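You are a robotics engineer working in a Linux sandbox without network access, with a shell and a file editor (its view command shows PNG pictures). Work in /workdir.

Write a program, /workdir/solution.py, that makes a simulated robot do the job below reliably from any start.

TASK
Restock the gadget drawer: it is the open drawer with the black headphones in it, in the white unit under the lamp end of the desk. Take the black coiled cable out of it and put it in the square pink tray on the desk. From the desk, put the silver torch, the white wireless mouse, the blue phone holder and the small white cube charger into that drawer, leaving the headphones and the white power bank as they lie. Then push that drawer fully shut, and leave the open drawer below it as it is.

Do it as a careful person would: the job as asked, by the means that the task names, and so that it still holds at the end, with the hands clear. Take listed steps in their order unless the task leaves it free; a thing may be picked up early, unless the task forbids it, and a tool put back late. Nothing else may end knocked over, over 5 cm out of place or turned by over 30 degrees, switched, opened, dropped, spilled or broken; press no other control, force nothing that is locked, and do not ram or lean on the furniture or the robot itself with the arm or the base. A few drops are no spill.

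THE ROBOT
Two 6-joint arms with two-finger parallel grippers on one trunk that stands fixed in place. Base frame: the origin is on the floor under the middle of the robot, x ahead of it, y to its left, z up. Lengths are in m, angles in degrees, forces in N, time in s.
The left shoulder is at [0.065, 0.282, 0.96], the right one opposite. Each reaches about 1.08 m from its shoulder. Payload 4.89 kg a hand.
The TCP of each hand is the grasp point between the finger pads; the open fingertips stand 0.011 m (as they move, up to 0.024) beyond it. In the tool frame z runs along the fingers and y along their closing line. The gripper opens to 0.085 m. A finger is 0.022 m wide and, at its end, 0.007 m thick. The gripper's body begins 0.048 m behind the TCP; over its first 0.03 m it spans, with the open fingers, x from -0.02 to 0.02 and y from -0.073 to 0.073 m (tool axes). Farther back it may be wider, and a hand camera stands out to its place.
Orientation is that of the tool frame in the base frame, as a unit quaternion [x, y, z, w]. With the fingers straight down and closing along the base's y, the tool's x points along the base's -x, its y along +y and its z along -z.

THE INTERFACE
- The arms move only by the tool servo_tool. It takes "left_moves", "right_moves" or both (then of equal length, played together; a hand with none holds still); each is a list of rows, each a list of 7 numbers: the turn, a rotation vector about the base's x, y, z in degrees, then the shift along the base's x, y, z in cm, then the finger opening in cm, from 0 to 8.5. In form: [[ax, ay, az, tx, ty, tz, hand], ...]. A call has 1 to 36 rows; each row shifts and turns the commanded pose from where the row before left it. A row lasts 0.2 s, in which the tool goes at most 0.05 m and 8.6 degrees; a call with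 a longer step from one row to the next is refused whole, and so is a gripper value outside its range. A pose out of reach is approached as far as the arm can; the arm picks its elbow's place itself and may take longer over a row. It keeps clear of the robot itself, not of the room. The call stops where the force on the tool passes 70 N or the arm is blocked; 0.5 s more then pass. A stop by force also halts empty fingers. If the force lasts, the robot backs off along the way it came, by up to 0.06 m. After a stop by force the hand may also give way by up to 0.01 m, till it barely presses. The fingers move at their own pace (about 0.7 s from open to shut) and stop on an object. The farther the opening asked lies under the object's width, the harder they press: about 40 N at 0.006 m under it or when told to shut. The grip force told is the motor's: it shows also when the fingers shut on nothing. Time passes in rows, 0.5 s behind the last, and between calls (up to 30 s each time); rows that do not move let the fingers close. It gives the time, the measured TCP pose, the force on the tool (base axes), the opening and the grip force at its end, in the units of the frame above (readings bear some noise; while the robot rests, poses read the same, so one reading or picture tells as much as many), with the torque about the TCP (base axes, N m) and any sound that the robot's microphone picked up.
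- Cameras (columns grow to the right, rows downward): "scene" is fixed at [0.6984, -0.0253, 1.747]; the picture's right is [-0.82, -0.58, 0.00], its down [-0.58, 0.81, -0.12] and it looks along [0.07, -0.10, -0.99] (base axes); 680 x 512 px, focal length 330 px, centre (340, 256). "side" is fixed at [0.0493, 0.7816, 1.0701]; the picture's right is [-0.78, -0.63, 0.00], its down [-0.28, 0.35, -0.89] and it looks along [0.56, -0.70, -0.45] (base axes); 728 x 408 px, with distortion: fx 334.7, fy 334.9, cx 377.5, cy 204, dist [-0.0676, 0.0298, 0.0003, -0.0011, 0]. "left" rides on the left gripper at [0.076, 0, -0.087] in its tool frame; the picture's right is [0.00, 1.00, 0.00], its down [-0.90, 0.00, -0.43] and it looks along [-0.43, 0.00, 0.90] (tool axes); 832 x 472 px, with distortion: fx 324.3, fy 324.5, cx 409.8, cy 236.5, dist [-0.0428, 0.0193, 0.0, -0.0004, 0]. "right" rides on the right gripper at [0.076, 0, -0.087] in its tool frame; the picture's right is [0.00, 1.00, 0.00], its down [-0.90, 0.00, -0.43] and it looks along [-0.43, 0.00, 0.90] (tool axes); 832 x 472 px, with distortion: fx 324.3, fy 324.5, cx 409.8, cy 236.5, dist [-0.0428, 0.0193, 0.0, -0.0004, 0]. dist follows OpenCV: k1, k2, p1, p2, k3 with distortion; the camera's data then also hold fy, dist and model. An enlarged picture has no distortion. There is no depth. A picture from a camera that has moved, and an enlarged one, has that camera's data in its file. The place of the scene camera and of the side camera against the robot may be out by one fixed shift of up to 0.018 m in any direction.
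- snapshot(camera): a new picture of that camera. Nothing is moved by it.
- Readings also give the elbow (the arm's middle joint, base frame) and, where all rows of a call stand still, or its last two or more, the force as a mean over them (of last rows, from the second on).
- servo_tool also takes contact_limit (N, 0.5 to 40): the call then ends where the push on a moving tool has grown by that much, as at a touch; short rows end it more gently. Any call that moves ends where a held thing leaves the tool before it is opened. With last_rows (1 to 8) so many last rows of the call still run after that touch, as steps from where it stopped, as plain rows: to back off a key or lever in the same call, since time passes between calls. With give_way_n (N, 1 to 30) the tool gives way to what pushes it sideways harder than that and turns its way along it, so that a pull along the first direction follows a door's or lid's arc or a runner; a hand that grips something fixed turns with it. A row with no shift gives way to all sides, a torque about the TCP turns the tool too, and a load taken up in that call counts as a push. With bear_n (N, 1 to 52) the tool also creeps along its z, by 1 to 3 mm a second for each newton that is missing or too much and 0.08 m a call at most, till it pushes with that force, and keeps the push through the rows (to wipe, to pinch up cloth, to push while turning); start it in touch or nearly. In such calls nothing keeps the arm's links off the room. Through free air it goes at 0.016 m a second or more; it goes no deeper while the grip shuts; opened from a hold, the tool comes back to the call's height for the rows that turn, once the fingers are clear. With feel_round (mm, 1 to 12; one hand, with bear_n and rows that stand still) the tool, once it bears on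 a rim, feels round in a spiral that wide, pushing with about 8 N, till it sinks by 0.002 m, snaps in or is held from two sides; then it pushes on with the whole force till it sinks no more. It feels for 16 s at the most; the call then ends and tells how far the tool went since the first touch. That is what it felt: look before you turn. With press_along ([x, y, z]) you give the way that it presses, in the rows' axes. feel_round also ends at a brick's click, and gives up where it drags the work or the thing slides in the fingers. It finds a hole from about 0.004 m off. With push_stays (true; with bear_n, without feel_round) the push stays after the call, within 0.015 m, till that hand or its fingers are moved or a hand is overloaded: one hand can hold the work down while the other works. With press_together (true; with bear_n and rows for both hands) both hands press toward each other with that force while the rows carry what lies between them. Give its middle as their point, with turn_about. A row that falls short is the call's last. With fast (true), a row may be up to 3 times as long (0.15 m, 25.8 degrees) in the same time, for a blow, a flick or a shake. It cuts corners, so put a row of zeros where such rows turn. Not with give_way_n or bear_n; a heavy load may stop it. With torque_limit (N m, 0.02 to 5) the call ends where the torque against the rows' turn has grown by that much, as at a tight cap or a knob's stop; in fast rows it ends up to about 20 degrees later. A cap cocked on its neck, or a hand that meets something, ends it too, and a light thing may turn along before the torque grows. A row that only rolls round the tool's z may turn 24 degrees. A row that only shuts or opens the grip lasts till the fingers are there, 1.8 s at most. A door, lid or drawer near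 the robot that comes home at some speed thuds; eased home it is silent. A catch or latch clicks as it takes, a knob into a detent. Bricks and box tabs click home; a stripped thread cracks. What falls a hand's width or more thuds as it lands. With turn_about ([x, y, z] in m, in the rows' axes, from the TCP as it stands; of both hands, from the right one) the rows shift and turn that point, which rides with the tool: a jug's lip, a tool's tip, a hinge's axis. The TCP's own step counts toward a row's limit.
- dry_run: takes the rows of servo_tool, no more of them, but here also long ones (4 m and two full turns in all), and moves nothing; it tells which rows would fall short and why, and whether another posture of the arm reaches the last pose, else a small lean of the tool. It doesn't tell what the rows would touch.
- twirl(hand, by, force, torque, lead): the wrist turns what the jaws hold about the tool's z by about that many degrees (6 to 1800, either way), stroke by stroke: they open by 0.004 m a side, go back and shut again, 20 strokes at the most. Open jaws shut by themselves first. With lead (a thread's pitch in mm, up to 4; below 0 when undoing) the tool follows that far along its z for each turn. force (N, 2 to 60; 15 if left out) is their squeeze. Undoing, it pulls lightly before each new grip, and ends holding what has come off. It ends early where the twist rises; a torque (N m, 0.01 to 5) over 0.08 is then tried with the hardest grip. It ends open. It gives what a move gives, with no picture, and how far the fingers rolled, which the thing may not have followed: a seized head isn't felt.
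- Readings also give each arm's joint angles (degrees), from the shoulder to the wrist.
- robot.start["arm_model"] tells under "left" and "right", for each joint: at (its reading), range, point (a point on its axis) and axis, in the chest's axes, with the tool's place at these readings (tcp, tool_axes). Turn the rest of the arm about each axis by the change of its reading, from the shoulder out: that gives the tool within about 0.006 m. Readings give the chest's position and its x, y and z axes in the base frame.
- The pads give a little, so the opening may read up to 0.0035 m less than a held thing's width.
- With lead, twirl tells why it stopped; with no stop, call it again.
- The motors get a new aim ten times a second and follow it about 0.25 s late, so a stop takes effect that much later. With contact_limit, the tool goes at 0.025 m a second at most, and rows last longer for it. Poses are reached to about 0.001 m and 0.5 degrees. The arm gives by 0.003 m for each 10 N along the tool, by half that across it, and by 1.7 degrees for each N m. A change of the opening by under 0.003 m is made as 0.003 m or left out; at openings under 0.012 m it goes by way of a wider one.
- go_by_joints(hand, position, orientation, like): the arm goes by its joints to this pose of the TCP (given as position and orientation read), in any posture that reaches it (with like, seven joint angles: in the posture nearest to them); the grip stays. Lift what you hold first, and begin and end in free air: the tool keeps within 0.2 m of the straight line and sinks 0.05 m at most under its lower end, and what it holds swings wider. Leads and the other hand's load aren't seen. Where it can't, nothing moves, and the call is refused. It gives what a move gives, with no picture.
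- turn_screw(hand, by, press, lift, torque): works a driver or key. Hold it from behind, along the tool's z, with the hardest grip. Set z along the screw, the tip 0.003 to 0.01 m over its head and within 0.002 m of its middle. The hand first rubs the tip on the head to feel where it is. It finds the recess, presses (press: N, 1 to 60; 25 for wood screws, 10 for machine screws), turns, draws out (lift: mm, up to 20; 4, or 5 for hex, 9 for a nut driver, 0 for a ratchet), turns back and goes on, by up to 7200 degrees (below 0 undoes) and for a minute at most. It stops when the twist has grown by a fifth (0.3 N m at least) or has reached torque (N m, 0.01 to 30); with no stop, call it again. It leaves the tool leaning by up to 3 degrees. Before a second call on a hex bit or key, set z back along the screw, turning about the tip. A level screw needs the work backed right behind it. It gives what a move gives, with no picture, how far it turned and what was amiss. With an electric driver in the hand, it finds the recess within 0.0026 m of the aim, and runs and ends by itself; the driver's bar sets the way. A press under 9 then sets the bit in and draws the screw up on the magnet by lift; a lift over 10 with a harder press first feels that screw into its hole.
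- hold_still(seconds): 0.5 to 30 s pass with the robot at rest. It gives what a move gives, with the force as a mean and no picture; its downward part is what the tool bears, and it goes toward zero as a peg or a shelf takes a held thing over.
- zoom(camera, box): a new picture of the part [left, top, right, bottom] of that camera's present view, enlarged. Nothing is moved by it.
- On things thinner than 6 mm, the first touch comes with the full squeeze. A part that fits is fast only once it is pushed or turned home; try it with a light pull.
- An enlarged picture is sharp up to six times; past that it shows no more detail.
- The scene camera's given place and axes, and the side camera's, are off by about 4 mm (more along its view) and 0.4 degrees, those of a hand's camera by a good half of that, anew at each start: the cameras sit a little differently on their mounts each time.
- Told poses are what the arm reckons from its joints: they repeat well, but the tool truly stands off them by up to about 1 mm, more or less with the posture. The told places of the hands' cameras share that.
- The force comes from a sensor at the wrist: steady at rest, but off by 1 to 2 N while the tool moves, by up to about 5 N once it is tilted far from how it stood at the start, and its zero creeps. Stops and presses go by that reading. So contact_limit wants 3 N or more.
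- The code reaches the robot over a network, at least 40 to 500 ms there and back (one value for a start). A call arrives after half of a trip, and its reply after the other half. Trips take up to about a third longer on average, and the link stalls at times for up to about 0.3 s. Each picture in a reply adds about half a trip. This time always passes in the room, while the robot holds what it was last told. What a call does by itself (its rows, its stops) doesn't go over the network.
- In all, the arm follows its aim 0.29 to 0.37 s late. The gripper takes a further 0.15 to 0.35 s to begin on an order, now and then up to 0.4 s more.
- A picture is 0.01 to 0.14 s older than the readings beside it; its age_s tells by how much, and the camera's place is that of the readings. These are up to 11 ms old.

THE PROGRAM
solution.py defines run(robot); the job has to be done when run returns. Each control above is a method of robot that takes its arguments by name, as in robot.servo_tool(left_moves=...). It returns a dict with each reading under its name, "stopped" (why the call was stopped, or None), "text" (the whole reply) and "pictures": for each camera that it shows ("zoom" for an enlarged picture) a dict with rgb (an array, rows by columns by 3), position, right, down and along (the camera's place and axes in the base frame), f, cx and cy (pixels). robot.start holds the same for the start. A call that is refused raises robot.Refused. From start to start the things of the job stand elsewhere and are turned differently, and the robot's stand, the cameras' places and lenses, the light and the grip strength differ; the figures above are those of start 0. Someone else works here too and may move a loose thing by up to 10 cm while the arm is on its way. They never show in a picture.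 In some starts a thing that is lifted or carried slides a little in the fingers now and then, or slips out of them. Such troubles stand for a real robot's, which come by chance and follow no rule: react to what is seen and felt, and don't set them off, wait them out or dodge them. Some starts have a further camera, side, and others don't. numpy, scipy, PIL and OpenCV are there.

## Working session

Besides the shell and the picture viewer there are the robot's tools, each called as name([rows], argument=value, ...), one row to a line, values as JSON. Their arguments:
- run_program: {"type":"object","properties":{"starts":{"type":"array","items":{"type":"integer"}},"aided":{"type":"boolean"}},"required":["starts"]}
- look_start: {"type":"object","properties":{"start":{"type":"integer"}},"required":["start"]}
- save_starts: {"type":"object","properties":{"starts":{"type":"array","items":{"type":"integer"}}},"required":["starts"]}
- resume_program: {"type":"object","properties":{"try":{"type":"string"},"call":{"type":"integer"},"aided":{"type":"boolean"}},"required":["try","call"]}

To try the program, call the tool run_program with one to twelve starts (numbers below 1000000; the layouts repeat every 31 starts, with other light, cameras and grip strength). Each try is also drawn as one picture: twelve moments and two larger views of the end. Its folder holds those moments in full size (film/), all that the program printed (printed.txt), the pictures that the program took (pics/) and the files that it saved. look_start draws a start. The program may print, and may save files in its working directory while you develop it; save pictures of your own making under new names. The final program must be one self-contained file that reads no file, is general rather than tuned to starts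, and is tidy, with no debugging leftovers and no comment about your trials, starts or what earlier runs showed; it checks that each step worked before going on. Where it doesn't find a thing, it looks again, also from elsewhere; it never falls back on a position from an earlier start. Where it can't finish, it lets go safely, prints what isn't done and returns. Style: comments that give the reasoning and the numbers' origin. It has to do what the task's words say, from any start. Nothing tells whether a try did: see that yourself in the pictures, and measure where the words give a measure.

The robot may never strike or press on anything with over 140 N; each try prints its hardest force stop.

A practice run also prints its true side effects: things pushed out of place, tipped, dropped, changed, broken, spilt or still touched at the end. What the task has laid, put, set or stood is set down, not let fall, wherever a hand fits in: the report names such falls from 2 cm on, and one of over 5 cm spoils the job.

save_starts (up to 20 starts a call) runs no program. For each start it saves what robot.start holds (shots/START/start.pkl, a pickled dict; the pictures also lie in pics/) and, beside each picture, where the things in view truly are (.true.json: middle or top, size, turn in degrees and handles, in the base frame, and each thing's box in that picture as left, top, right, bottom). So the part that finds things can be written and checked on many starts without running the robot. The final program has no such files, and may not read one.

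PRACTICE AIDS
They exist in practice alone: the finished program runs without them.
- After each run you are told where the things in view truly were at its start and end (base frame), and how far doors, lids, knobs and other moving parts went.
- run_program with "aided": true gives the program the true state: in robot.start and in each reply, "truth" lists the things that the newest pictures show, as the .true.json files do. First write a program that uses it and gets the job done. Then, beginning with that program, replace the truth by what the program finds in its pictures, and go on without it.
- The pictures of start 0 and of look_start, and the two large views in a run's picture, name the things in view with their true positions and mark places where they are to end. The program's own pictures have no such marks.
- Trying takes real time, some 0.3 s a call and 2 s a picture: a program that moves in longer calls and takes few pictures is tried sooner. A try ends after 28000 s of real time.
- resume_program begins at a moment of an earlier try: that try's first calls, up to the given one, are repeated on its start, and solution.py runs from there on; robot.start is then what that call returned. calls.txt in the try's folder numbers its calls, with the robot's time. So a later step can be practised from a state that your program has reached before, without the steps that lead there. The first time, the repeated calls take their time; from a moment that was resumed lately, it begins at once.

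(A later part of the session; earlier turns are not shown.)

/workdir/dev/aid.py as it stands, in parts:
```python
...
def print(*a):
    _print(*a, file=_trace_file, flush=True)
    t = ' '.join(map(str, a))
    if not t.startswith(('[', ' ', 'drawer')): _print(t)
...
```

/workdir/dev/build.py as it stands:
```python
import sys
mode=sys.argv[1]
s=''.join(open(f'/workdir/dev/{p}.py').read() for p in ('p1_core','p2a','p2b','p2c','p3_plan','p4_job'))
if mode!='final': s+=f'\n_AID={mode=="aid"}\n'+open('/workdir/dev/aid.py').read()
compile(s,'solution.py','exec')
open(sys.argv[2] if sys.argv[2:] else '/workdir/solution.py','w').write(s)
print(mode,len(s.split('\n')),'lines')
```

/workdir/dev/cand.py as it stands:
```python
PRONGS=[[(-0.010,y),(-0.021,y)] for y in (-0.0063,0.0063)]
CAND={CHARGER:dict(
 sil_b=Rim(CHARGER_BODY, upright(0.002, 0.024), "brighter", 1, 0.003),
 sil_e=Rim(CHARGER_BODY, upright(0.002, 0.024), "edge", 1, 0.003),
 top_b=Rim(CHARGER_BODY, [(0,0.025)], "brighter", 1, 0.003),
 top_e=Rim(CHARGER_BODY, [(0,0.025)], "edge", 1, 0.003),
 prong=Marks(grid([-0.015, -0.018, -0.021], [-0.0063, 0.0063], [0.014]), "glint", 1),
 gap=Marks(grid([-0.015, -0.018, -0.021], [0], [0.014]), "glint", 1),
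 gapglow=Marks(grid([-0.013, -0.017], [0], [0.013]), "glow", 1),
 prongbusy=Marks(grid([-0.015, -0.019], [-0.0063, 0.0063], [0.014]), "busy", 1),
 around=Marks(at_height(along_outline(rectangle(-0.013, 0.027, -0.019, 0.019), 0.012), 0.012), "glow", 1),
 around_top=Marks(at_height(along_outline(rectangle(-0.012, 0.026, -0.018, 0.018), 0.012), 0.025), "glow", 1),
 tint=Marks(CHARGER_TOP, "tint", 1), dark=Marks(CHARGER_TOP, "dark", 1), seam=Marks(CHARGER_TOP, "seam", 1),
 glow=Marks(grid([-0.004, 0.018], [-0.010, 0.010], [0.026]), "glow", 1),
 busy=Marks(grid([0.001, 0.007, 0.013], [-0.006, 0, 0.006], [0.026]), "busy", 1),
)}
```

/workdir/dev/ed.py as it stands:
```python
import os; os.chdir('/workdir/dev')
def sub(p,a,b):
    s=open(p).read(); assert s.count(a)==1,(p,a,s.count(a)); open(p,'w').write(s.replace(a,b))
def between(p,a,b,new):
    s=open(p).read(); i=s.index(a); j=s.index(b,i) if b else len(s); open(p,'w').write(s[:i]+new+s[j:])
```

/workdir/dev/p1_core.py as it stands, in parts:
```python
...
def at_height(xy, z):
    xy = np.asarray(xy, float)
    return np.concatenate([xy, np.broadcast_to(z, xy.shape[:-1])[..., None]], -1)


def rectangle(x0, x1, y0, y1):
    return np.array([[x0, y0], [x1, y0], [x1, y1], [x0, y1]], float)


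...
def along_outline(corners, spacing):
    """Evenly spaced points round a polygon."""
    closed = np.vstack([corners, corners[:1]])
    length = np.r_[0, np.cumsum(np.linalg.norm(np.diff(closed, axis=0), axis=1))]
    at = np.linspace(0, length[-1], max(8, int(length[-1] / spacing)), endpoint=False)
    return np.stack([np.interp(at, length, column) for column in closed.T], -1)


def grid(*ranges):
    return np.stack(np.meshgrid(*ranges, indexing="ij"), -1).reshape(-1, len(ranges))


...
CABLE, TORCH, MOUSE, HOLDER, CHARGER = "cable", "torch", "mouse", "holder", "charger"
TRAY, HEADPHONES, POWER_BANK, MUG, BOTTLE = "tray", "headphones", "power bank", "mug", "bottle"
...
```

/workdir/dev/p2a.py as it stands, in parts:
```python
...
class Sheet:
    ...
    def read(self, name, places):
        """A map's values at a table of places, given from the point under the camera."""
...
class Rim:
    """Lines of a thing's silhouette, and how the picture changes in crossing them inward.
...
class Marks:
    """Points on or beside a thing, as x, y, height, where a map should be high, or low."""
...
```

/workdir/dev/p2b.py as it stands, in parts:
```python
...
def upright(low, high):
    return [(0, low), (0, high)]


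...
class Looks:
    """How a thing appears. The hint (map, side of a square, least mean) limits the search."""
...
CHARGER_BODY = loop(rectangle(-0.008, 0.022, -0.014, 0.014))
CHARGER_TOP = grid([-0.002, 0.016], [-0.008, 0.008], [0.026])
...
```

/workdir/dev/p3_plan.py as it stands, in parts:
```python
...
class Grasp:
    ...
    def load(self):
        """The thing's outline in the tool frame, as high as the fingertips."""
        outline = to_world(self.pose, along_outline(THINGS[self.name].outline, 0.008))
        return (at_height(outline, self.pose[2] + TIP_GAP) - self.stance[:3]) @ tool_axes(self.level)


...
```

```bash
cd /workdir/dev; export OMP_NUM_THREADS=1; python3 build.py log; cat > t16.py <<'E'
import pickle,sys,numpy as np
from scipy.optimize import minimize
np.set_printoptions(suppress=True,linewidth=200,precision=2)
R=pickle.load(open('/tmp/R15_charger_0.pkl','rb'))+pickle.load(open('/tmp/R15_charger_1.pkl','rb'))
names='sil_b sil_e top_b top_e prong gap gapglow prongbusy around around_top tint dark seam glow busy'.split()
print(len(R),{(y,k):sum(r['y']==y and r['kind']==k for r in R) for y in (1,0,-1) for k in('survey','close')})
for y in (1,0,-1):
  for k in ('survey','close'):
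    for desk in (1,0):
      F=np.array([r['f'] for r in R if r['y']==y and r['kind']==k and (r['z']>.6)==desk]); s=np.array([r['s'] for r in R if r['y']==y and r['kind']==k and (r['z']>.6)==desk])
      if len(F): print(y,k,desk,len(F),F.mean(0),'s',np.percentile(s,[0,2,10,50,90,98,100]))
print(names)
for r in sorted([r for r in R if r['y']==1],key=lambda r:r['s'])[:25]: print(r['run'],r['n'],r['kind'],round(r['z'],2),round(float(r['s']),2),r['rank'],np.array(r['f']),r['e'])
for r in sorted([r for r in R if r['y']==0],key=lambda r:-r['s'])[:25]: print(r['run'],r['n'],r['kind'],round(float(r['s']),2),r['pose'],np.array(r['f']))
E
python3 t16.py
```

```text
log 1875 lines
1867 {(1, 'survey'): 82, (1, 'close'): 155, (0, 'survey'): 328, (0, 'close'): 620, (-1, 'survey'): 221, (-1, 'close'): 461}
1 survey 1 82 [ 0.48  0.38  0.32  0.25  0.37  0.01 -0.49  0.76 -0.21 -0.34  0.    0.    0.    0.9   0.1 ] s [0.2  0.2  0.29 0.55 0.72 0.75 0.8 ]
1 close 1 96 [ 0.65  0.5   0.5   0.39  0.68  0.03 -0.7   0.83 -0.49 -0.5   0.    0.    0.    0.98  0.12] s [0.32 0.57 0.68 0.8  0.92 0.99 1.03]
1 close 0 59 [ 0.59  0.45  0.6   0.48  0.42  0.04 -0.61  0.83 -0.41 -0.52  0.    0.    0.    0.96  0.27] s [0.32 0.4  0.55 0.63 0.75 0.85 0.91]
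0 survey 1 328 [ 0.22  0.14  0.12  0.07  0.12  0.06  0.11  0.3  -0.12 -0.07  0.05  0.    0.01  0.38  0.19] s [0.04 0.11 0.14 0.2  0.26 0.31 0.33]
0 close 1 384 [ 0.27  0.17  0.14  0.09  0.21  0.08  0.13  0.4  -0.07 -0.04  0.    0.    0.    0.34  0.17] s [0.17 0.19 0.22 0.28 0.36 0.42 0.56]
0 close 0 236 [ 0.37  0.25  0.16  0.13  0.08  0.04  0.34  0.38 -0.2  -0.22  0.    0.    0.    0.62  0.16] s [0.19 0.26 0.29 0.34 0.44 0.46 0.53]
-1 survey 1 221 [ 0.44  0.34  0.27  0.22  0.03  0.01 -0.24  0.58 -0.23 -0.31  0.    0.    0.    0.86  0.11] s [0.21 0.22 0.26 0.38 0.51 0.55 0.57]
-1 close 1 310 [ 0.5   0.39  0.37  0.3   0.04  0.01 -0.36  0.35 -0.48 -0.46  0.    0.    0.    0.91  0.15] s [0.18 0.25 0.33 0.43 0.63 0.67 0.71]
-1 close 0 151 [ 0.44  0.38  0.41  0.36  0.04  0.02 -0.32  0.44 -0.46 -0.43  0.    0.    0.    0.85  0.36] s [0.21 0.26 0.32 0.39 0.59 0.63 0.65]
['sil_b', 'sil_e', 'top_b', 'top_e', 'prong', 'gap', 'gapglow', 'prongbusy', 'around', 'around_top', 'tint', 'dark', 'seam', 'glow', 'busy']
020_start53 241 survey 0.73 0.2 0 [ 0.16  0.22  0.3   0.25  0.14  0.01 -0.39  0.64 -0.09 -0.29  0.    0.    0.    0.93  0.05] [ 1.93  7.11 12.34]
019_start53 169 survey 0.73 0.2 0 [ 0.14  0.23  0.26  0.21  0.15  0.02 -0.31  0.66 -0.12 -0.26  0.    0.    0.    0.88  0.05] [10.94 -7.18 93.03]
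019_start53 26 survey 0.73 0.2 0 [ 0.16  0.21  0.31  0.24  0.16  0.   -0.5   0.62 -0.14 -0.33  0.    0.    0.    0.95  0.04] [  8.79   7.8  -86.72]
019_start53 231 survey 0.73 0.2 0 [ 0.13  0.22  0.21  0.2   0.19  0.01 -0.41  0.67 -0.12 -0.26  0.    0.    0.    0.92  0.06] [  8.93   7.32 -85.64]
019_start53 259 survey 0.73 0.21 2 [ 0.13  0.23  0.24  0.22  0.21  0.01 -0.34  0.64 -0.11 -0.24  0.    0.    0.    0.89  0.03] [10.92 -7.19 93.03]
020_start53 291 survey 0.73 0.22 0 [ 0.18  0.23  0.35  0.28  0.14  0.01 -0.38  0.81 -0.1  -0.31  0.    0.    0.    0.95  0.06] [ 1.93  7.11 13.43]
020_start53 188 survey 0.73 0.22 0 [ 0.15  0.23  0.27  0.24  0.18  0.01 -0.34  0.64 -0.11 -0.23  0.    0.    0.    0.89  0.05] [ 1.93  7.11 13.43]
020_start53 26 survey 0.73 0.23 0 [ 0.16  0.26  0.09  0.23  0.18  0.   -0.55  0.66 -0.18 -0.2   0.    0.    0.    0.7   0.15] [  9.06   7.57 -86.72]
020_start53 266 survey 0.73 0.29 9 [ 0.25  0.25  0.34  0.27  0.2   0.   -0.58  0.75 -0.24 -0.41  0.    0.    0.    0.93  0.05] None
019_start53 54 survey 0.73 0.31 0 [ 0.22  0.25  0.31  0.26  0.31  0.   -0.62  0.73 -0.24 -0.42  0.    0.    0.    0.91  0.1 ] [ 2.67  1.92 -1.71]
020_start53 213 survey 0.73 0.32 0 [ 0.25  0.26  0.25  0.24  0.27  0.   -0.56  0.77 -0.27 -0.35  0.    0.    0.    0.88  0.12] [ 2.68  2.64 -1.71]
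020_start53 166 close 0.73 0.32 0 [ 0.17  0.22  0.03  0.22  0.55  0.   -1.    0.7  -0.14  0.03  0.    0.    0.    0.57  0.04] [  6.17  11.08 -78.07]
015_start30 185 close 0.29 0.32 9 [ 0.37  0.25  0.32  0.24  0.04  0.   -0.4   0.75 -0.35 -0.22  0.    0.    0.    0.65  0.  ] None
019_start53 197 survey 0.73 0.34 0 [ 0.3   0.26  0.33  0.27  0.26  0.   -0.59  0.76 -0.25 -0.38  0.    0.    0.    0.93  0.03] [ 14.56   2.16 178.55]
010_start3 26 survey 0.73 0.36 0 [ 0.28  0.18  0.26  0.22  0.52  0.   -1.    0.93 -0.06 -0.32  0.    0.    0.    0.85  0.18] [ 0.94 -1.17  0.44]
015_start30 26 survey 0.73 0.36 0 [ 0.39  0.27  0.23  0.13  0.02  0.01  0.38  0.78 -0.15 -0.13  0.    0.    0.    0.68  0.06] [0.82 0.53 1.75]
011_start9 23 survey 0.73 0.37 0 [ 0.28  0.28  0.41  0.31  0.34  0.   -0.37  0.67 -0.17 -0.52  0.    0.    0.    0.96  0.19] [ 0.35  0.61 -2.2 ]
010_start3 115 survey 0.73 0.38 0 [ 0.27  0.17  0.22  0.22  0.58  0.   -0.99  0.9  -0.11 -0.3   0.    0.    0.    0.73  0.19] [ 1.65 -1.24 -0.64]
011_start10 140 close 0.29 0.39 9 [ 0.31  0.2   0.04  0.16  0.3   0.    0.51  0.95 -0.15  0.    0.    0.    0.01  0.5   0.1 ] None
017_start40 23 survey 0.73 0.41 0 [ 0.34  0.28  0.33  0.26  0.35  0.   -0.38  0.72 -0.17 -0.48  0.    0.    0.    0.92  0.2 ] [ 2.71  1.15 -2.2 ]
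013_start22 26 survey 0.73 0.41 0 [ 0.34  0.3   0.43  0.32  0.36  0.   -0.58  0.74 -0.16 -0.41  0.    0.    0.    0.99  0.1 ] [-0.62  1.07 -2.79]
018_start50 26 survey 0.73 0.41 0 [ 0.44  0.33  0.26  0.17  0.04  0.01  0.13  0.84 -0.32 -0.31  0.    0.    0.    0.89  0.1 ] [ 0.2  -0.17 -0.55]
012_start21 23 survey 0.73 0.42 0 [ 0.42  0.32  0.19  0.15  0.16  0.01  0.2   0.79 -0.09 -0.17  0.    0.    0.    0.78  0.19] [ 1.57 -0.18 -0.9 ]
011_start6 26 survey 0.73 0.42 0 [ 0.44  0.31  0.34  0.22  0.38  0.01 -0.66  0.76 -0.25 -0.13  0.11  0.    0.    0.87  0.24] [ 2.5   0.09 -0.16]
012_start21 121 survey 0.73 0.43 0 [ 0.41  0.36  0.18  0.14  0.13  0.02  0.32  0.46 -0.17 -0.13  0.    0.    0.    0.84  0.13] [ 2.02 -0.39  0.18]
014_start20 131 close 0.56 [  0.82   0.2    0.73 336.73] [ 0.42  0.29 -0.08 -0.02  0.49  0.    0.    0.71 -0.43  0.54  0.    0.    0.    0.75  0.3 ]
015_start30 185 close 0.53 [  0.59   0.03   0.29 178.66] [ 0.44  0.33 -0.02  0.19  0.41  0.13 -0.77  0.67 -0.33 -0.37  0.    0.    0.    0.6   0.  ]
015_start30 185 close 0.5 [0.58 0.03 0.29 0.  ] [ 0.49  0.37  0.12  0.19  0.01  0.    0.81  0.3  -0.52 -0.38  0.    0.    0.    0.6   0.  ]
014_start18 177 close 0.49 [  0.88   0.14   0.73 156.98] [ 0.4   0.32  0.33  0.26  0.43  0.08 -0.9   0.83 -0.55 -0.38  0.    0.    0.02  0.62  0.63]
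019_start58 152 close 0.47 [0.58 0.06 0.29 0.  ] [ 0.42  0.31  0.17  0.15  0.39  0.25 -0.85  0.46 -0.32 -0.35  0.    0.    0.    0.66  0.  ]
017_start40 184 close 0.46 [  0.6    0.01   0.29 182.99] [ 0.35  0.25  0.14  0.13  0.53  0.29 -0.47  0.87 -0.29 -0.31  0.    0.    0.    0.66  0.  ]
012_start17 179 close 0.46 [ 0.57  0.06  0.29 -1.08] [ 0.41  0.29  0.17  0.13  0.37  0.36 -0.72  0.6  -0.32 -0.36  0.    0.    0.    0.68  0.  ]
020_start53 437 close 0.46 [ 0.58  0.05  0.29 -1.08] [ 0.45  0.27  0.41  0.28  0.47  0.22 -0.86  0.62 -0.13 -0.31  0.    0.    0.    0.75  0.04]
015_start25 155 close 0.46 [  0.6    0.11   0.29 179.17] [ 0.44  0.29  0.17  0.14  0.4   0.29 -0.87  0.81 -0.27 -0.26  0.    0.    0.    0.71  0.03]
014_start20 131 close 0.46 [  0.83   0.19   0.73 155.9 ] [ 0.39  0.27 -0.06 -0.04  0.47  0.03 -1.    0.71 -0.38  0.58  0.    0.    0.    0.72  0.29]
013_start22 166 close 0.46 [0.58 0.06 0.29 1.08] [ 0.47  0.34  0.18  0.19  0.    0.    0.68  0.5  -0.37 -0.37  0.    0.    0.    0.65  0.  ]
012_start21 215 close 0.45 [  0.6    0.     0.29 180.83] [ 0.43  0.3   0.04  0.2   0.43  0.3  -0.92  0.64 -0.29 -0.19  0.    0.    0.    0.65  0.  ]
015_start30 185 close 0.45 [  0.57   0.04   0.29 270.67] [ 0.41  0.31  0.07  0.12  0.38  0.11 -0.89  0.78 -0.4  -0.35  0.    0.    0.    0.61  0.  ]
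015_start1 203 close 0.45 [  0.6    0.01   0.29 179.17] [ 0.42  0.29  0.16  0.12  0.44  0.32 -0.84  0.61 -0.3  -0.3   0.    0.    0.    0.69  0.  ]
019_start55 151 close 0.45 [  0.82   0.25   0.73 336.73] [ 0.4   0.26  0.06 -0.03  0.39  0.   -0.92  0.5  -0.43  0.08  0.    0.    0.    0.71  0.49]
019_start58 152 close 0.45 [  0.6    0.06   0.29 178.09] [ 0.42  0.29  0.16  0.13  0.42  0.23 -0.81  0.82 -0.29 -0.32  0.    0.    0.    0.66  0.  ]
015_start30 185 close 0.45 [  0.58   0.03   0.29 180.83] [ 0.45  0.33  0.06  0.15  0.01  0.    0.8   0.21 -0.41 -0.39  0.    0.    0.    0.6   0.  ]
019_start58 152 close 0.45 [ 0.58  0.05  0.29 -1.08] [ 0.39  0.26  0.37  0.23  0.56  0.46 -0.88  0.85 -0.18 -0.35  0.    0.    0.    0.77  0.  ]
015_start25 155 close 0.45 [0.59 0.11 0.29 1.08] [ 0.45  0.32  0.17  0.19  0.    0.    0.65  0.5  -0.35 -0.25  0.    0.    0.    0.7   0.03]
010_start13 161 close 0.45 [ 0.63  0.09  0.29 -1.08] [ 0.46  0.35  0.2   0.22  0.02  0.03  0.79  0.5  -0.25 -0.23  0.    0.    0.    0.73  0.  ]
014_start27 147 close 0.45 [ 0.58  0.05  0.29 89.33] [ 0.45  0.34  0.16  0.22  0.    0.    0.72  0.5  -0.35 -0.2   0.    0.    0.    0.69  0.  ]
012_start16 144 close 0.44 [0.58 0.09 0.29 3.24] [ 0.38  0.24  0.34  0.22  0.54  0.28 -0.98  0.37 -0.22 -0.39  0.    0.    0.    0.76  0.  ]
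013_start22 166 close 0.44 [ 0.57  0.05  0.29 89.33] [ 0.45  0.33  0.16  0.18  0.    0.    0.69  0.5  -0.39 -0.29  0.    0.    0.    0.68  0.01]
012_start17 179 close 0.44 [  0.6    0.06   0.29 177.58] [ 0.42  0.29  0.17  0.11  0.41  0.29 -0.75  0.6  -0.31 -0.36  0.    0.    0.    0.68  0.  ]
019_start58 152 close 0.44 [  0.59   0.06   0.29 179.17] [ 0.44  0.32  0.2   0.18  0.    0.    0.7   0.5  -0.27 -0.35  0.    0.    0.    0.66  0.  ]
```

```bash
cd /workdir/dev; export OMP_NUM_THREADS=1; cat > t17.py <<'E'
import pickle,sys,numpy as np
from scipy.optimize import minimize
np.set_printoptions(suppress=True,linewidth=200,precision=2)
R=pickle.load(open('/tmp/R15_charger_0.pkl','rb'))+pickle.load(open('/tmp/R15_charger_1.pkl','rb'))
names='sil_b sil_e top_b top_e prong gap gapglow prongbusy around around_top tint dark seam glow busy'.split()
sign=np.array([1,1,1,1,1,-1,0,1,-1,-1,-1,-1,-1,1,-1])
P=np.array([r['f'] for r in R if r['y']==1]); N=np.array([r['f'] for r in R if r['y']==0]); W=np.array([r['f'] for r in R if r['y']==-1]); WP=np.array([r['pos'] for r in R if r['y']==-1])
def rep(w,tag):
    print(tag,dict(zip(names,np.round(w,2))))
    for k in ('survey','close'):
      for desk in (1,0):
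        p=np.array([np.dot(r['f'],w) for r in R if r['y']==1 and r['kind']==k and (r['z']>.6)==desk]); n=np.array([np.dot(r['f'],w) for r in R if r['y']==0 and r['kind']==k and (r['z']>.6)==desk])
        if len(p): print('  ',k,desk,'pos',np.percentile(p,[0,2,5,10,50]),'neg',np.percentile(n,[50,90,98,100]))
    d=(WP-W)@w; print('   pose margin',np.percentile(d,[0,1,2,5,10,50]),(d<0).sum())
old=np.array([.6,.3,0,0,.35,-.1,.05,0,-.1,0,-.5,-.5,-.2,0,0]); rep(old,'old')
for lam in (.3,1,3):
    def loss(x):
        w,b=x[:-1],x[-1]; sp=lambda z:np.logaddexp(0,z)
        return sp(-(P@w-b)*25).mean()+sp((N@w-b)*25).mean()+.7*sp(-((WP-W)@w)*25).mean()+lam*.1*((w-old)**2).sum()+10*(np.median(P@w)-.7)**2
    r=minimize(loss,np.r_[old,.4],bounds=[(0,None) if s>0 else (None,0) if s<0 else (-.1,.1) for s in sign]+[(None,None)])
    rep(r.x[:-1],f'lam {lam} b {r.x[-1]:.2f}')
E
python3 t17.py
```

```text
old {'sil_b': np.float64(0.6), 'sil_e': np.float64(0.3), 'top_b': np.float64(0.0), 'top_e': np.float64(0.0), 'prong': np.float64(0.35), 'gap': np.float64(-0.1), 'gapglow': np.float64(0.05), 'prongbusy': np.float64(0.0), 'around': np.float64(-0.1), 'around_top': np.float64(0.0), 'tint': np.float64(-0.5), 'dark': np.float64(-0.5), 'seam': np.float64(-0.2), 'glow': np.float64(0.0), 'busy': np.float64(0.0)}
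   survey 1 pos [0.2  0.2  0.21 0.29 0.55] neg [0.2  0.26 0.31 0.33]
   close 1 pos [0.32 0.57 0.64 0.68 0.8 ] neg [0.28 0.36 0.43 0.56]
   close 0 pos [0.32 0.4  0.48 0.55 0.63] neg [0.34 0.44 0.45 0.5 ]
   pose margin [-0.1  -0.04 -0.02  0.01  0.05  0.26] 27
lam 0.3 b 0.44 {'sil_b': np.float64(0.0), 'sil_e': np.float64(0.34), 'top_b': np.float64(0.13), 'top_e': np.float64(0.16), 'prong': np.float64(0.25), 'gap': np.float64(-0.37), 'gapglow': np.float64(0.01), 'prongbusy': np.float64(0.19), 'around': np.float64(-0.03), 'around_top': np.float64(0.0), 'tint': np.float64(-0.49), 'dark': np.float64(-0.5), 'seam': np.float64(-0.21), 'glow': np.float64(0.17), 'busy': np.float64(-0.1)}
   survey 1 pos [0.42 0.42 0.46 0.47 0.57] neg [0.17 0.23 0.26 0.42]
   close 1 pos [0.4  0.53 0.6  0.68 0.8 ] neg [0.23 0.36 0.41 0.48]
   close 0 pos [0.44 0.45 0.54 0.61 0.7 ] neg [0.29 0.42 0.47 0.53]
   pose margin [-0.07 -0.01 -0.    0.03  0.06  0.26] 15
lam 1 b 0.45 {'sil_b': np.float64(0.03), 'sil_e': np.float64(0.32), 'top_b': np.float64(0.12), 'top_e': np.float64(0.15), 'prong': np.float64(0.24), 'gap': np.float64(-0.32), 'gapglow': np.float64(0.01), 'prongbusy': np.float64(0.18), 'around': np.float64(-0.04), 'around_top': np.float64(-0.0), 'tint': np.float64(-0.49), 'dark': np.float64(-0.5), 'seam': np.float64(-0.2), 'glow': np.float64(0.17), 'busy': np.float64(-0.06)}
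   survey 1 pos [0.41 0.42 0.45 0.46 0.58] neg [0.18 0.24 0.27 0.42]
   close 1 pos [0.4  0.57 0.61 0.68 0.8 ] neg [0.24 0.37 0.41 0.5 ]
   close 0 pos [0.44 0.45 0.55 0.63 0.71] neg [0.31 0.42 0.47 0.53]
   pose margin [-0.07 -0.01  0.    0.03  0.06  0.25] 14
lam 3 b 0.44 {'sil_b': np.float64(0.24), 'sil_e': np.float64(0.24), 'top_b': np.float64(0.07), 'top_e': np.float64(0.09), 'prong': np.float64(0.27), 'gap': np.float64(-0.27), 'gapglow': np.float64(0.0), 'prongbusy': np.float64(0.14), 'around': np.float64(-0.02), 'around_top': np.float64(-0.01), 'tint': np.float64(-0.5), 'dark': np.float64(-0.5), 'seam': np.float64(-0.2), 'glow': np.float64(0.15), 'busy': np.float64(-0.08)}
   survey 1 pos [0.36 0.39 0.4  0.42 0.58] neg [0.19 0.23 0.27 0.4 ]
   close 1 pos [0.4  0.56 0.63 0.67 0.81] neg [0.25 0.37 0.41 0.49]
   close 0 pos [0.41 0.43 0.54 0.6  0.67] neg [0.31 0.42 0.48 0.5 ]
   pose margin [-0.06 -0.01 -0.01  0.02  0.05  0.25] 17
```

```bash
cd /workdir/dev; export OMP_NUM_THREADS=1; cp /tmp/R15_charger_0.pkl /tmp/R15old_0.pkl; cp /tmp/R15_charger_1.pkl /tmp/R15old_1.pkl
python3 - <<'E'
from ed import *
between('p2b.py','    # Prongs that point away','    TRAY: Looks(','''    # In a shadow the charger's sides are as dull as the desk, but its top still stands out.
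    CHARGER: Looks([
        Marks(grid([-0.004, 0.018], [-0.010, 0.010], [0.026]), "glow", 0.16),
        Rim(CHARGER_BODY, upright(0.002, 0.024), "edge", 0.28, 0.003),
        Rim(CHARGER_BODY, upright(0.002, 0.024), "brighter", 0.15, 0.003),
        Marks(grid([-0.015, -0.019], [-0.0063, 0.0063], [0.014]), "busy", 0.16),
        Marks(grid([-0.015, -0.018, -0.021], [-0.0063, 0.0063], [0.014]), "glint", 0.27),
        Marks(grid([-0.015, -0.018, -0.021], [0], [0.014]), "glint", -0.3),
        Rim(CHARGER_BODY, [(0, 0.025)], "brighter", 0.1, 0.003),
        Rim(CHARGER_BODY, [(0, 0.025)], "edge", 0.12, 0.003),
        Marks(grid([0.001, 0.007, 0.013], [-0.006, 0, 0.006], [0.026]), "busy", -0.07),
        Marks(CHARGER_TOP, "tint", -0.5),
        Marks(CHARGER_TOP, "dark", -0.5),
        Marks(CHARGER_TOP, "seam", -0.2)],
        ("busy", 0.05, 0.05), 0.38),
''')
E
nproc; free -g; (LAST=20 timeout 570 python3 t15.py charger 0 2 & LAST=20 timeout 570 python3 t15.py charger 1 2; wait); ls -la /tmp/R15*
```

```text
1
               total        used        free      shared  buff/cache   available
Mem:               3           0           3           0           0           3
Swap:              0           0           0
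-rw-r--r-- 1 agent agent 257407 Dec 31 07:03 /tmp/R15_charger_0.pkl
-rw-r--r-- 1 agent agent 243636 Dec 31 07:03 /tmp/R15_charger_1.pkl
-rw-r--r-- 1 agent agent 261684 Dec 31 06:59 /tmp/R15old_0.pkl
-rw-r--r-- 1 agent agent 242622 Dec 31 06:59 /tmp/R15old_1.pkl
```

```bash
cd /workdir/dev; export OMP_NUM_THREADS=1; cat > t18.py <<'E'
import pickle,sys,numpy as np
np.set_printoptions(suppress=True,linewidth=200,precision=2)
for tag in ('R15old','R15_charger'):
    R=pickle.load(open(f'/tmp/{tag}_0.pkl','rb'))+pickle.load(open(f'/tmp/{tag}_1.pkl','rb'))
    print(tag)
    for k in ('survey','close'):
      for desk in (1,0):
        P=[r for r in R if r['y']==1 and r['kind']==k and (r['z']>.6)==desk]; n=np.array([r['s'] for r in R if r['y']==0 and r['kind']==k and (r['z']>.6)==desk])
        if not P: continue
        e=np.array([r['e'] for r in P if r['e'] is not None]); good=abs(e[:,2])<25
        print('  ',k,desk,len(P),'pos',np.percentile([r['s'] for r in P],[0,2,5,10,50]),'neg',np.percentile(n,[50,90,98,100]),'rank>0',sum(r['rank']>0 for r in P),'flip',(~good).sum(),'e mean',e[good].mean(0),'sd',e[good].std(0),'max',abs(e[good]).max(0))
for r in sorted([r for r in R if r['y']==1 and (r['s']<.5 or r['rank']>0 or abs(r['e'][2])>8)],key=lambda r:r['s'])[:35]: print(r['run'],r['n'],r['kind'],round(r['z'],2),round(float(r['s']),2),r['rank'],r['e'])
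for r in sorted([r for r in R if r['y']==0],key=lambda r:-r['s'])[:25]: print(r['run'],r['n'],r['kind'],round(float(r['s']),2),r['pose'],np.array(r['f']))
E
python3 t18.py
```

```text
R15old
   survey 1 82 pos [0.2  0.2  0.21 0.29 0.55] neg [0.2  0.26 0.31 0.33] rank>0 2 flip 6 e mean [0.5  0.29 0.42] sd [1.19 1.74 2.86] max [ 2.72  7.11 13.43]
   close 1 96 pos [0.32 0.57 0.64 0.68 0.8 ] neg [0.28 0.36 0.42 0.56] rank>0 0 flip 1 e mean [0.54 0.05 0.  ] sd [1.03 0.95 0.98] max [4.31 3.79 4.38]
   close 0 59 pos [0.32 0.4  0.48 0.55 0.63] neg [0.34 0.44 0.46 0.53] rank>0 3 flip 5 e mean [ 0.36 -0.1   0.09] sd [2.7  0.85 0.79] max [11.76  2.5   2.16]
R15_charger
   survey 1 82 pos [0.41 0.43 0.44 0.46 0.58] neg [0.23 0.3  0.33 0.36] rank>0 0 flip 4 e mean [ 0.7   0.19 -0.4 ] sd [1.37 1.11 1.66] max [3.28 2.31 4.36]
   close 1 96 pos [0.39 0.57 0.63 0.68 0.82] neg [0.35 0.41 0.45 0.5 ] rank>0 0 flip 5 e mean [ 0.56  0.08 -0.16] sd [0.93 0.92 1.35] max [3.62 3.31 6.6 ]
   close 0 59 pos [0.42 0.54 0.56 0.62 0.69] neg [0.38 0.49 0.51 0.53] rank>0 1 flip 2 e mean [ 0.57 -0.09 -0.06] sd [0.96 0.92 1.61] max [2.78 3.   5.82]
012_start21 195 close 0.73 0.39 0 [  13.73    0.58 -178.86]
015_start30 26 survey 0.73 0.41 0 [ 1.08  0.96 -1.5 ]
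019_start53 169 survey 0.73 0.42 0 [ 2.8   1.44 -3.36]
015_start30 185 close 0.29 0.42 2 [ 0.34 -1.22 -0.41]
020_start53 241 survey 0.73 0.43 0 [ 2.94  1.68 -3.36]
019_start53 231 survey 0.73 0.43 0 [ 2.8   1.44 -2.28]
020_start53 188 survey 0.73 0.44 0 [ 2.94  1.68 -2.28]
019_start53 259 survey 0.73 0.44 0 [ 3.28  1.58 -2.28]
019_start53 26 survey 0.73 0.45 0 [ 2.66  1.92 -2.28]
012_start21 121 survey 0.73 0.45 0 [  16.79   -0.66 -179.57]
020_start53 26 survey 0.73 0.46 0 [ 2.8   2.16 -1.2 ]
020_start53 291 survey 0.73 0.47 0 [ 2.46  1.54 -2.28]
012_start21 23 survey 0.73 0.48 0 [ 1.36 -0.63  0.18]
018_start50 26 survey 0.73 0.48 0 [ 0.21 -0.15 -1.07]
011_start12 145 survey 0.73 0.49 0 [0.81 0.77 1.04]
018_start43 26 survey 0.73 0.49 0 [  14.56    0.27 -179.79]
020_start53 266 survey 0.73 0.5 0 [ 2.46  1.54 -2.28]
011_start4 26 survey 0.73 0.54 0 [  14.06   -0.71 -179.27]
015_start29 26 survey 0.73 0.57 0 [ 12.5    0.98 179.95]
010_start13 161 close 0.29 0.62 0 [ 13.79  -0.61 179.33]
019_start55 166 close 0.29 0.63 0 [  13.68   -1.27 -179.59]
018_start49 155 close 0.73 0.63 0 [ 14.8   -1.67 179.62]
019_start52 166 close 0.73 0.66 0 [  15.45   -1.33 -179.  ]
009_start0 149 close 0.73 0.68 0 [  15.21   -0.14 -179.51]
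015_start29 130 close 0.73 0.71 0 [  12.93    0.34 -178.97]
014_start27 147 close 0.53 [ 0.57  0.04  0.29 -3.24] [ 0.36  0.23  0.35  0.2   0.44  0.15 -0.87  0.81 -0.16 -0.34  0.    0.    0.    0.76  0.  ]
010_start13 161 close 0.52 [  0.64   0.09   0.29 269.59] [ 0.44  0.35  0.42  0.29  0.    0.    0.95  1.    0.13 -0.01  0.    0.    0.    0.78  0.  ]
018_start45 145 close 0.52 [ 0.55  0.09  0.29 92.57] [ 0.38  0.25  0.41  0.27  0.5   0.12 -0.87  0.6  -0.12 -0.33  0.    0.    0.    0.77  0.02]
018_start45 145 close 0.52 [  0.55   0.11   0.29 269.59] [ 0.43  0.31  0.45  0.31  0.02  0.    0.5   0.96 -0.12 -0.33  0.    0.    0.    0.78  0.03]
010_start13 161 close 0.51 [  0.63   0.09   0.29 269.59] [ 0.43  0.34  0.4   0.27  0.    0.    0.96  1.    0.06 -0.02  0.    0.    0.    0.77  0.  ]
012_start16 144 close 0.51 [ 0.58  0.09  0.29 90.41] [ 0.39  0.25  0.35  0.23  0.25  0.05 -0.94  0.65 -0.24 -0.39  0.    0.    0.    0.74  0.  ]
020_start53 437 close 0.51 [  0.58   0.05   0.29 270.67] [ 0.42  0.34  0.43  0.31  0.08  0.01  0.73  1.   -0.08 -0.34  0.    0.    0.    0.75  0.06]
014_start20 146 close 0.51 [ 0.53  0.03  0.29 91.49] [ 0.4   0.27  0.4   0.27  0.2   0.05 -0.91  0.89 -0.14 -0.37  0.    0.    0.    0.75  0.  ]
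018_start50 153 close 0.51 [  0.6    0.1    0.29 268.51] [ 0.42  0.31  0.41  0.3   0.04  0.    0.9   1.   -0.08 -0.35  0.    0.    0.    0.78  0.  ]
019_start58 152 close 0.5 [ 0.6   0.04  0.29 90.41] [ 0.4   0.28  0.39  0.25  0.22  0.23 -0.9   0.92 -0.16 -0.36  0.    0.    0.    0.77  0.  ]
020_start53 437 close 0.5 [  0.6    0.05   0.29 269.59] [ 0.43  0.32  0.43  0.31  0.01  0.03  0.71  1.   -0.05 -0.32  0.    0.    0.    0.76  0.  ]
019_start58 152 close 0.5 [  0.6    0.05   0.29 269.59] [ 0.43  0.31  0.41  0.29  0.01  0.01  0.64  0.79 -0.16 -0.35  0.    0.    0.    0.77  0.  ]
015_start25 155 close 0.5 [  0.58   0.1    0.29 268.51] [ 0.37  0.28  0.41  0.29  0.13  0.    0.88  0.86 -0.02 -0.37  0.    0.    0.    0.76  0.  ]
012_start15 187 close 0.5 [  0.54  -0.     0.29 268.51] [ 0.41  0.3   0.37  0.28  0.01  0.01  0.9   1.   -0.11 -0.29  0.    0.    0.    0.77  0.  ]
019_start57 145 close 0.5 [  0.55  -0.     0.29 269.59] [ 0.43  0.3   0.42  0.3   0.02  0.02  0.91  1.   -0.05 -0.32  0.    0.    0.    0.76  0.1 ]
019_start58 152 close 0.5 [0.58 0.05 0.29 0.  ] [ 0.4   0.27  0.38  0.23  0.53  0.4  -0.88  0.83 -0.15 -0.35  0.    0.    0.    0.77  0.  ]
014_start18 177 close 0.5 [  0.88   0.14   0.73 158.07] [ 0.41  0.32  0.34  0.26  0.42  0.08 -0.91  0.86 -0.55 -0.37  0.    0.    0.02  0.63  0.62]
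019_start57 145 close 0.5 [  0.55   0.01   0.29 182.99] [ 0.17  0.12  0.34  0.24  0.45  0.23 -0.81  1.   -0.26 -0.31  0.    0.    0.    0.76  0.05]
015_start30 185 close 0.49 [  0.59   0.03   0.29 179.17] [ 0.4   0.3  -0.07  0.19  0.38  0.17 -0.89  0.7  -0.34 -0.35  0.    0.    0.    0.6   0.  ]
019_start55 166 close 0.49 [  0.55   0.09   0.29 185.15] [ 0.25  0.16  0.28  0.18  0.38  0.15 -0.88  0.97 -0.01 -0.35  0.    0.    0.    0.76  0.  ]
012_start17 179 close 0.49 [ 0.58  0.04  0.29 90.41] [ 0.39  0.28  0.39  0.25  0.3   0.11 -0.91  0.57 -0.18 -0.38  0.    0.    0.    0.77  0.  ]
019_start55 166 close 0.49 [0.52 0.09 0.29 5.41] [ 0.32  0.2   0.3   0.19  0.53  0.17 -0.95  0.62 -0.14 -0.37  0.    0.    0.    0.76  0.  ]
014_start28 193 close 0.49 [  0.6   -0.     0.29 269.59] [ 0.37  0.27  0.39  0.28  0.01  0.    0.86  0.78 -0.04 -0.35  0.    0.    0.    0.76  0.  ]
017_start40 184 close 0.49 [  0.6    0.01   0.29 182.99] [ 0.32  0.22  0.1   0.1   0.53  0.14 -0.38  0.96 -0.29 -0.32  0.    0.    0.    0.66  0.  ]
015_start1 203 close 0.49 [  0.6   -0.01   0.29 178.66] [ 0.31  0.21  0.33  0.22  0.42  0.31 -0.94  0.87 -0.15 -0.36  0.    0.    0.    0.78  0.  ]
```

```bash
cd /workdir/dev; export OMP_NUM_THREADS=1; cp /tmp/R15_charger_0.pkl /tmp/R15b_0.pkl; cp /tmp/R15_charger_1.pkl /tmp/R15b_1.pkl
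python3 - <<'E'
s=open('t17.py').read()
s=s.replace("R=pickle.load(open('/tmp/R15_charger_0.pkl','rb'))+pickle.load(open('/tmp/R15_charger_1.pkl','rb'))","import glob\nR=sum((pickle.load(open(f,'rb')) for f in glob.glob('/tmp/R15[ob]*.pkl')),[])")
s=s.replace("dict(zip(names,np.round(w,2)))","' '.join(f'{n}={x:.2f}' for n,x in zip(names,w))")
s=s.replace("for lam in (.3,1,3):","rep(np.array([.15,.28,.1,.12,.27,-.3,0,.16,0,0,-.5,-.5,-.2,.16,-.07]),'b')\nfor lam,pw in ((1,.7),(1,2),(1,5),(3,3)):").replace("+.7*sp","+pw*sp").replace("lam {lam}","lam {lam} pw {pw}")
open('t17.py','w').write(s)
E
python3 t17.py
```

```text
old sil_b=0.60 sil_e=0.30 top_b=0.00 top_e=0.00 prong=0.35 gap=-0.10 gapglow=0.05 prongbusy=0.00 around=-0.10 around_top=0.00 tint=-0.50 dark=-0.50 seam=-0.20 glow=0.00 busy=0.00
   survey 1 pos [0.18 0.2  0.21 0.29 0.55] neg [0.16 0.24 0.3  0.33]
   close 1 pos [0.29 0.53 0.63 0.67 0.8 ] neg [0.24 0.34 0.41 0.56]
   close 0 pos [0.31 0.35 0.48 0.54 0.63] neg [0.31 0.43 0.45 0.5 ]
   pose margin [-0.1  -0.04 -0.02  0.01  0.05  0.26] 56
b sil_b=0.15 sil_e=0.28 top_b=0.10 top_e=0.12 prong=0.27 gap=-0.30 gapglow=0.00 prongbusy=0.16 around=0.00 around_top=0.00 tint=-0.50 dark=-0.50 seam=-0.20 glow=0.16 busy=-0.07
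   survey 1 pos [0.39 0.42 0.43 0.45 0.58] neg [0.21 0.29 0.32 0.41]
   close 1 pos [0.39 0.55 0.62 0.67 0.82] neg [0.32 0.4  0.45 0.5 ]
   close 0 pos [0.42 0.46 0.55 0.61 0.69] neg [0.37 0.46 0.5  0.53]
   pose margin [-0.08 -0.02 -0.01  0.02  0.05  0.25] 35
lam 1 pw 0.7 b 0.45 sil_b=0.07 sil_e=0.39 top_b=0.06 top_e=0.12 prong=0.25 gap=-0.31 gapglow=0.02 prongbusy=0.12 around=-0.11 around_top=-0.03 tint=-0.50 dark=-0.50 seam=-0.20 glow=0.17 busy=-0.06
   survey 1 pos [0.39 0.41 0.42 0.45 0.58] neg [0.19 0.25 0.29 0.39]
   close 1 pos [0.44 0.58 0.65 0.7  0.81] neg [0.27 0.36 0.41 0.51]
   close 0 pos [0.41 0.45 0.54 0.63 0.7 ] neg [0.35 0.44 0.48 0.52]
   pose margin [-0.05 -0.    0.01  0.03  0.05  0.22] 18
lam 1 pw 2 b 0.45 sil_b=0.05 sil_e=0.39 top_b=0.08 top_e=0.08 prong=0.31 gap=-0.30 gapglow=0.03 prongbusy=0.14 around=-0.13 around_top=-0.03 tint=-0.50 dark=-0.50 seam=-0.20 glow=0.14 busy=-0.06
   survey 1 pos [0.38 0.4  0.41 0.44 0.56] neg [0.19 0.26 0.3  0.42]
   close 1 pos [0.44 0.58 0.65 0.69 0.82] neg [0.27 0.37 0.42 0.52]
   close 0 pos [0.41 0.46 0.55 0.61 0.69] neg [0.35 0.44 0.48 0.52]
   pose margin [-0.06  0.    0.02  0.04  0.07  0.25] 11
lam 1 pw 5 b 0.45 sil_b=0.05 sil_e=0.40 top_b=0.11 top_e=0.01 prong=0.37 gap=-0.30 gapglow=0.04 prongbusy=0.19 around=-0.19 around_top=-0.05 tint=-0.50 dark=-0.50 seam=-0.21 glow=0.08 busy=-0.14
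   survey 1 pos [0.36 0.38 0.39 0.42 0.55] neg [0.18 0.26 0.3  0.46]
   close 1 pos [0.45 0.58 0.64 0.71 0.85] neg [0.27 0.39 0.45 0.53]
   close 0 pos [0.42 0.47 0.54 0.59 0.68] neg [0.34 0.46 0.5  0.55]
   pose margin [-0.08  0.01  0.03  0.05  0.08  0.29] 10
lam 3 pw 3 b 0.45 sil_b=0.24 sil_e=0.27 top_b=0.05 top_e=0.03 prong=0.33 gap=-0.26 gapglow=0.03 prongbusy=0.15 around=-0.14 around_top=-0.01 tint=-0.50 dark=-0.50 seam=-0.20 glow=0.11 busy=-0.09
   survey 1 pos [0.35 0.36 0.37 0.41 0.57] neg [0.19 0.26 0.3  0.43]
   close 1 pos [0.44 0.57 0.65 0.7  0.84] neg [0.28 0.38 0.43 0.55]
   close 0 pos [0.41 0.47 0.53 0.6  0.68] neg [0.34 0.45 0.49 0.53]
   pose margin [-0.06  0.01  0.02  0.04  0.07  0.27] 11
```

```bash
cd /workdir/dev; export OMP_NUM_THREADS=1
python3 - <<'E'
from ed import *
between('p2b.py',"    # In a shadow the charger's sides",'    TRAY: Looks(','''    # In a shadow the charger's sides are as dull as the desk, but its top still stands out.
    # Prongs that point away are hidden behind the bright body, so brightness there speaks for them.
    CHARGER: Looks([
        Marks(grid([-0.004, 0.018], [-0.010, 0.010], [0.026]), "glow", 0.14),
        Rim(CHARGER_BODY, upright(0.002, 0.024), "edge", 0.38, 0.003),
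        Marks(grid([-0.015, -0.019], [-0.0063, 0.0063], [0.014]), "busy", 0.14),
        Marks(grid([-0.015, -0.018, -0.021], [-0.0063, 0.0063], [0.014]), "glint", 0.31),
        Marks(grid([-0.015, -0.018, -0.021], [0], [0.014]), "glint", -0.3),
        Marks(grid([-0.013, -0.017], [0], [0.013]), "glow", 0.035),
        Rim(CHARGER_BODY, upright(0.002, 0.024), "brighter", 0.1, 0.003),
        Rim(CHARGER_BODY, [(0, 0.025)], "brighter", 0.12, 0.003),
        Marks(at_height(along_outline(rectangle(-0.013, 0.027, -0.019, 0.019), 0.012), 0.012), "glow", -0.15),
        Marks(grid([0.001, 0.007, 0.013], [-0.006, 0, 0.006], [0.026]), "busy", -0.07),
        Marks(CHARGER_TOP, "tint", -0.5),
        Marks(CHARGER_TOP, "dark", -0.5),
        Marks(CHARGER_TOP, "seam", -0.2)],
        ("busy", 0.05, 0.05), 0.38),
''')
E
(LAST=20 timeout 570 python3 t15.py charger 0 2 & LAST=20 timeout 570 python3 t15.py charger 1 2; wait); python3 t18.py | head -45
```

```text
R15old
   survey 1 82 pos [0.2  0.2  0.21 0.29 0.55] neg [0.2  0.26 0.31 0.33] rank>0 2 flip 6 e mean [0.5  0.29 0.42] sd [1.19 1.74 2.86] max [ 2.72  7.11 13.43]
   close 1 96 pos [0.32 0.57 0.64 0.68 0.8 ] neg [0.28 0.36 0.42 0.56] rank>0 0 flip 1 e mean [0.54 0.05 0.  ] sd [1.03 0.95 0.98] max [4.31 3.79 4.38]
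   close 0 59 pos [0.32 0.4  0.48 0.55 0.63] neg [0.34 0.44 0.46 0.53] rank>0 3 flip 5 e mean [ 0.36 -0.1   0.09] sd [2.7  0.85 0.79] max [11.76  2.5   2.16]
R15_charger
   survey 1 82 pos [0.39 0.4  0.41 0.44 0.57] neg [0.23 0.28 0.31 0.33] rank>0 0 flip 0 e mean [ 0.82  0.21 -0.24] sd [1.42 1.13 1.61] max [3.42 2.54 4.36]
   close 1 96 pos [0.45 0.6  0.67 0.71 0.82] neg [0.32 0.39 0.44 0.52] rank>0 0 flip 1 e mean [ 0.56  0.07 -0.13] sd [0.95 0.96 1.21] max [3.62 3.52 4.38]
   close 0 59 pos [0.42 0.55 0.55 0.62 0.69] neg [0.37 0.46 0.5  0.53] rank>0 1 flip 2 e mean [ 0.68 -0.08 -0.05] sd [0.95 0.92 1.65] max [2.78 2.5  5.82]
019_start53 169 survey 0.73 0.39 0 [ 2.66  1.92 -2.28]
020_start53 241 survey 0.73 0.39 0 [ 2.94  1.68 -3.36]
019_start53 231 survey 0.73 0.4 0 [ 3.15  2.06 -0.63]
020_start53 188 survey 0.73 0.41 0 [ 3.42  1.81 -2.28]
019_start53 259 survey 0.73 0.41 0 [ 3.28  1.58 -1.2 ]
019_start53 26 survey 0.73 0.41 0 [ 2.53  2.4  -1.2 ]
015_start30 26 survey 0.73 0.41 0 [ 1.08  0.96 -1.5 ]
015_start30 185 close 0.29 0.42 5 [ 0.34 -1.22 -0.41]
020_start53 26 survey 0.73 0.42 0 [ 2.8   2.16 -1.2 ]
020_start53 291 survey 0.73 0.43 0 [ 2.95  1.68 -1.71]
012_start21 195 close 0.73 0.45 0 [  13.73    0.58 -178.86]
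012_start21 121 survey 0.73 0.45 0 [ 2.02 -0.39  0.18]
020_start53 266 survey 0.73 0.47 0 [ 2.94  1.68 -2.28]
012_start21 23 survey 0.73 0.48 0 [ 2.02 -0.39  0.18]
020_start53 213 survey 0.73 0.48 0 [ 3.28  2.29 -2.28]
019_start53 54 survey 0.73 0.49 0 [ 3.28  1.58 -3.36]
018_start43 26 survey 0.73 0.49 0 [3.02 0.4  3.2 ]
020_start53 166 close 0.73 0.49 0 [ 1.57  3.52 -3.36]
011_start12 145 survey 0.73 0.49 0 [0.81 0.77 1.55]
018_start50 26 survey 0.73 0.5 0 [ 0.21 -0.15 -1.07]
019_start55 166 close 0.29 0.63 0 [ 13.68  -1.27 179.33]
010_start13 161 close 0.29 0.64 0 [ 13.79  -0.61 179.33]
014_start27 147 close 0.53 [  0.58   0.05   0.29 269.59] [ 0.42  0.31  0.45  0.32  0.09  0.    0.77  0.95 -0.06 -0.37  0.    0.    0.    0.77  0.  ]
014_start18 177 close 0.52 [  0.88   0.14   0.73 158.07] [ 0.41  0.32  0.34  0.26  0.42  0.08 -0.91  0.86 -0.55 -0.37  0.    0.    0.02  0.63  0.62]
015_start30 185 close 0.52 [  0.59   0.03   0.29 177.01] [ 0.38  0.29  0.1   0.11  0.4   0.   -0.27  0.63 -0.3  -0.43  0.    0.    0.    0.65  0.  ]
018_start45 145 close 0.51 [  0.55   0.11   0.29 269.59] [ 0.42  0.3   0.4   0.27  0.02  0.    0.56  0.95 -0.19 -0.33  0.    0.    0.    0.78  0.06]
017_start40 184 close 0.51 [  0.6    0.01   0.29 182.99] [ 0.32  0.22  0.1   0.1   0.53  0.14 -0.38  0.96 -0.29 -0.32  0.    0.    0.    0.66  0.  ]
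018_start50 153 close 0.5 [  0.6    0.1    0.29 268.51] [ 0.42  0.31  0.41  0.3   0.04  0.    0.9   1.   -0.08 -0.35  0.    0.    0.    0.78  0.  ]
012_start15 187 close 0.5 [  0.54  -0.     0.29 269.59] [ 0.42  0.31  0.36  0.27  0.01  0.02  0.9   1.   -0.11 -0.3   0.    0.    0.    0.77  0.01]
010_start13 161 close 0.49 [  0.63   0.09   0.29 269.59] [ 0.43  0.34  0.4   0.27  0.    0.    0.96  1.    0.06 -0.02  0.    0.    0.    0.77  0.  ]
014_start27 147 close 0.49 [ 0.57  0.04  0.29 -3.24] [ 0.36  0.23  0.35  0.2   0.44  0.15 -0.87  0.81 -0.16 -0.34  0.    0.    0.    0.76  0.  ]
020_start63 154 close 0.49 [  0.88  -0.2    0.73 184.58] [ 0.23  0.14  0.11  0.07  0.64  0.    0.74  0.71 -0.3   0.04  0.    0.    0.    0.21  0.  ]
020_start53 437 close 0.49 [  0.6    0.05   0.29 267.43] [ 0.4   0.31  0.42  0.29  0.04  0.    0.72  1.   -0.07 -0.3   0.    0.    0.    0.75  0.  ]
018_start45 145 close 0.49 [ 0.55  0.09  0.29 91.49] [ 0.36  0.25  0.34  0.21  0.53  0.1  -0.96  0.72 -0.18 -0.32  0.    0.    0.    0.77  0.06]
015_start25 155 close 0.48 [  0.59   0.1    0.29 268.51] [ 0.41  0.33  0.43  0.31  0.01  0.01  0.84  0.66 -0.09 -0.34  0.    0.    0.    0.77  0.  ]
015_start30 185 close 0.48 [0.57 0.03 0.29 8.65] [ 0.17  0.17  0.18  0.12  0.36  0.    0.    0.71 -0.5  -0.45  0.    0.    0.    0.71  0.  ]
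015_start30 185 close 0.48 [ 0.58  0.03  0.29 -2.16] [ 0.39  0.3   0.07  0.14  0.1   0.03  0.88  0.71 -0.52 -0.45  0.    0.    0.    0.64  0.  ]
```

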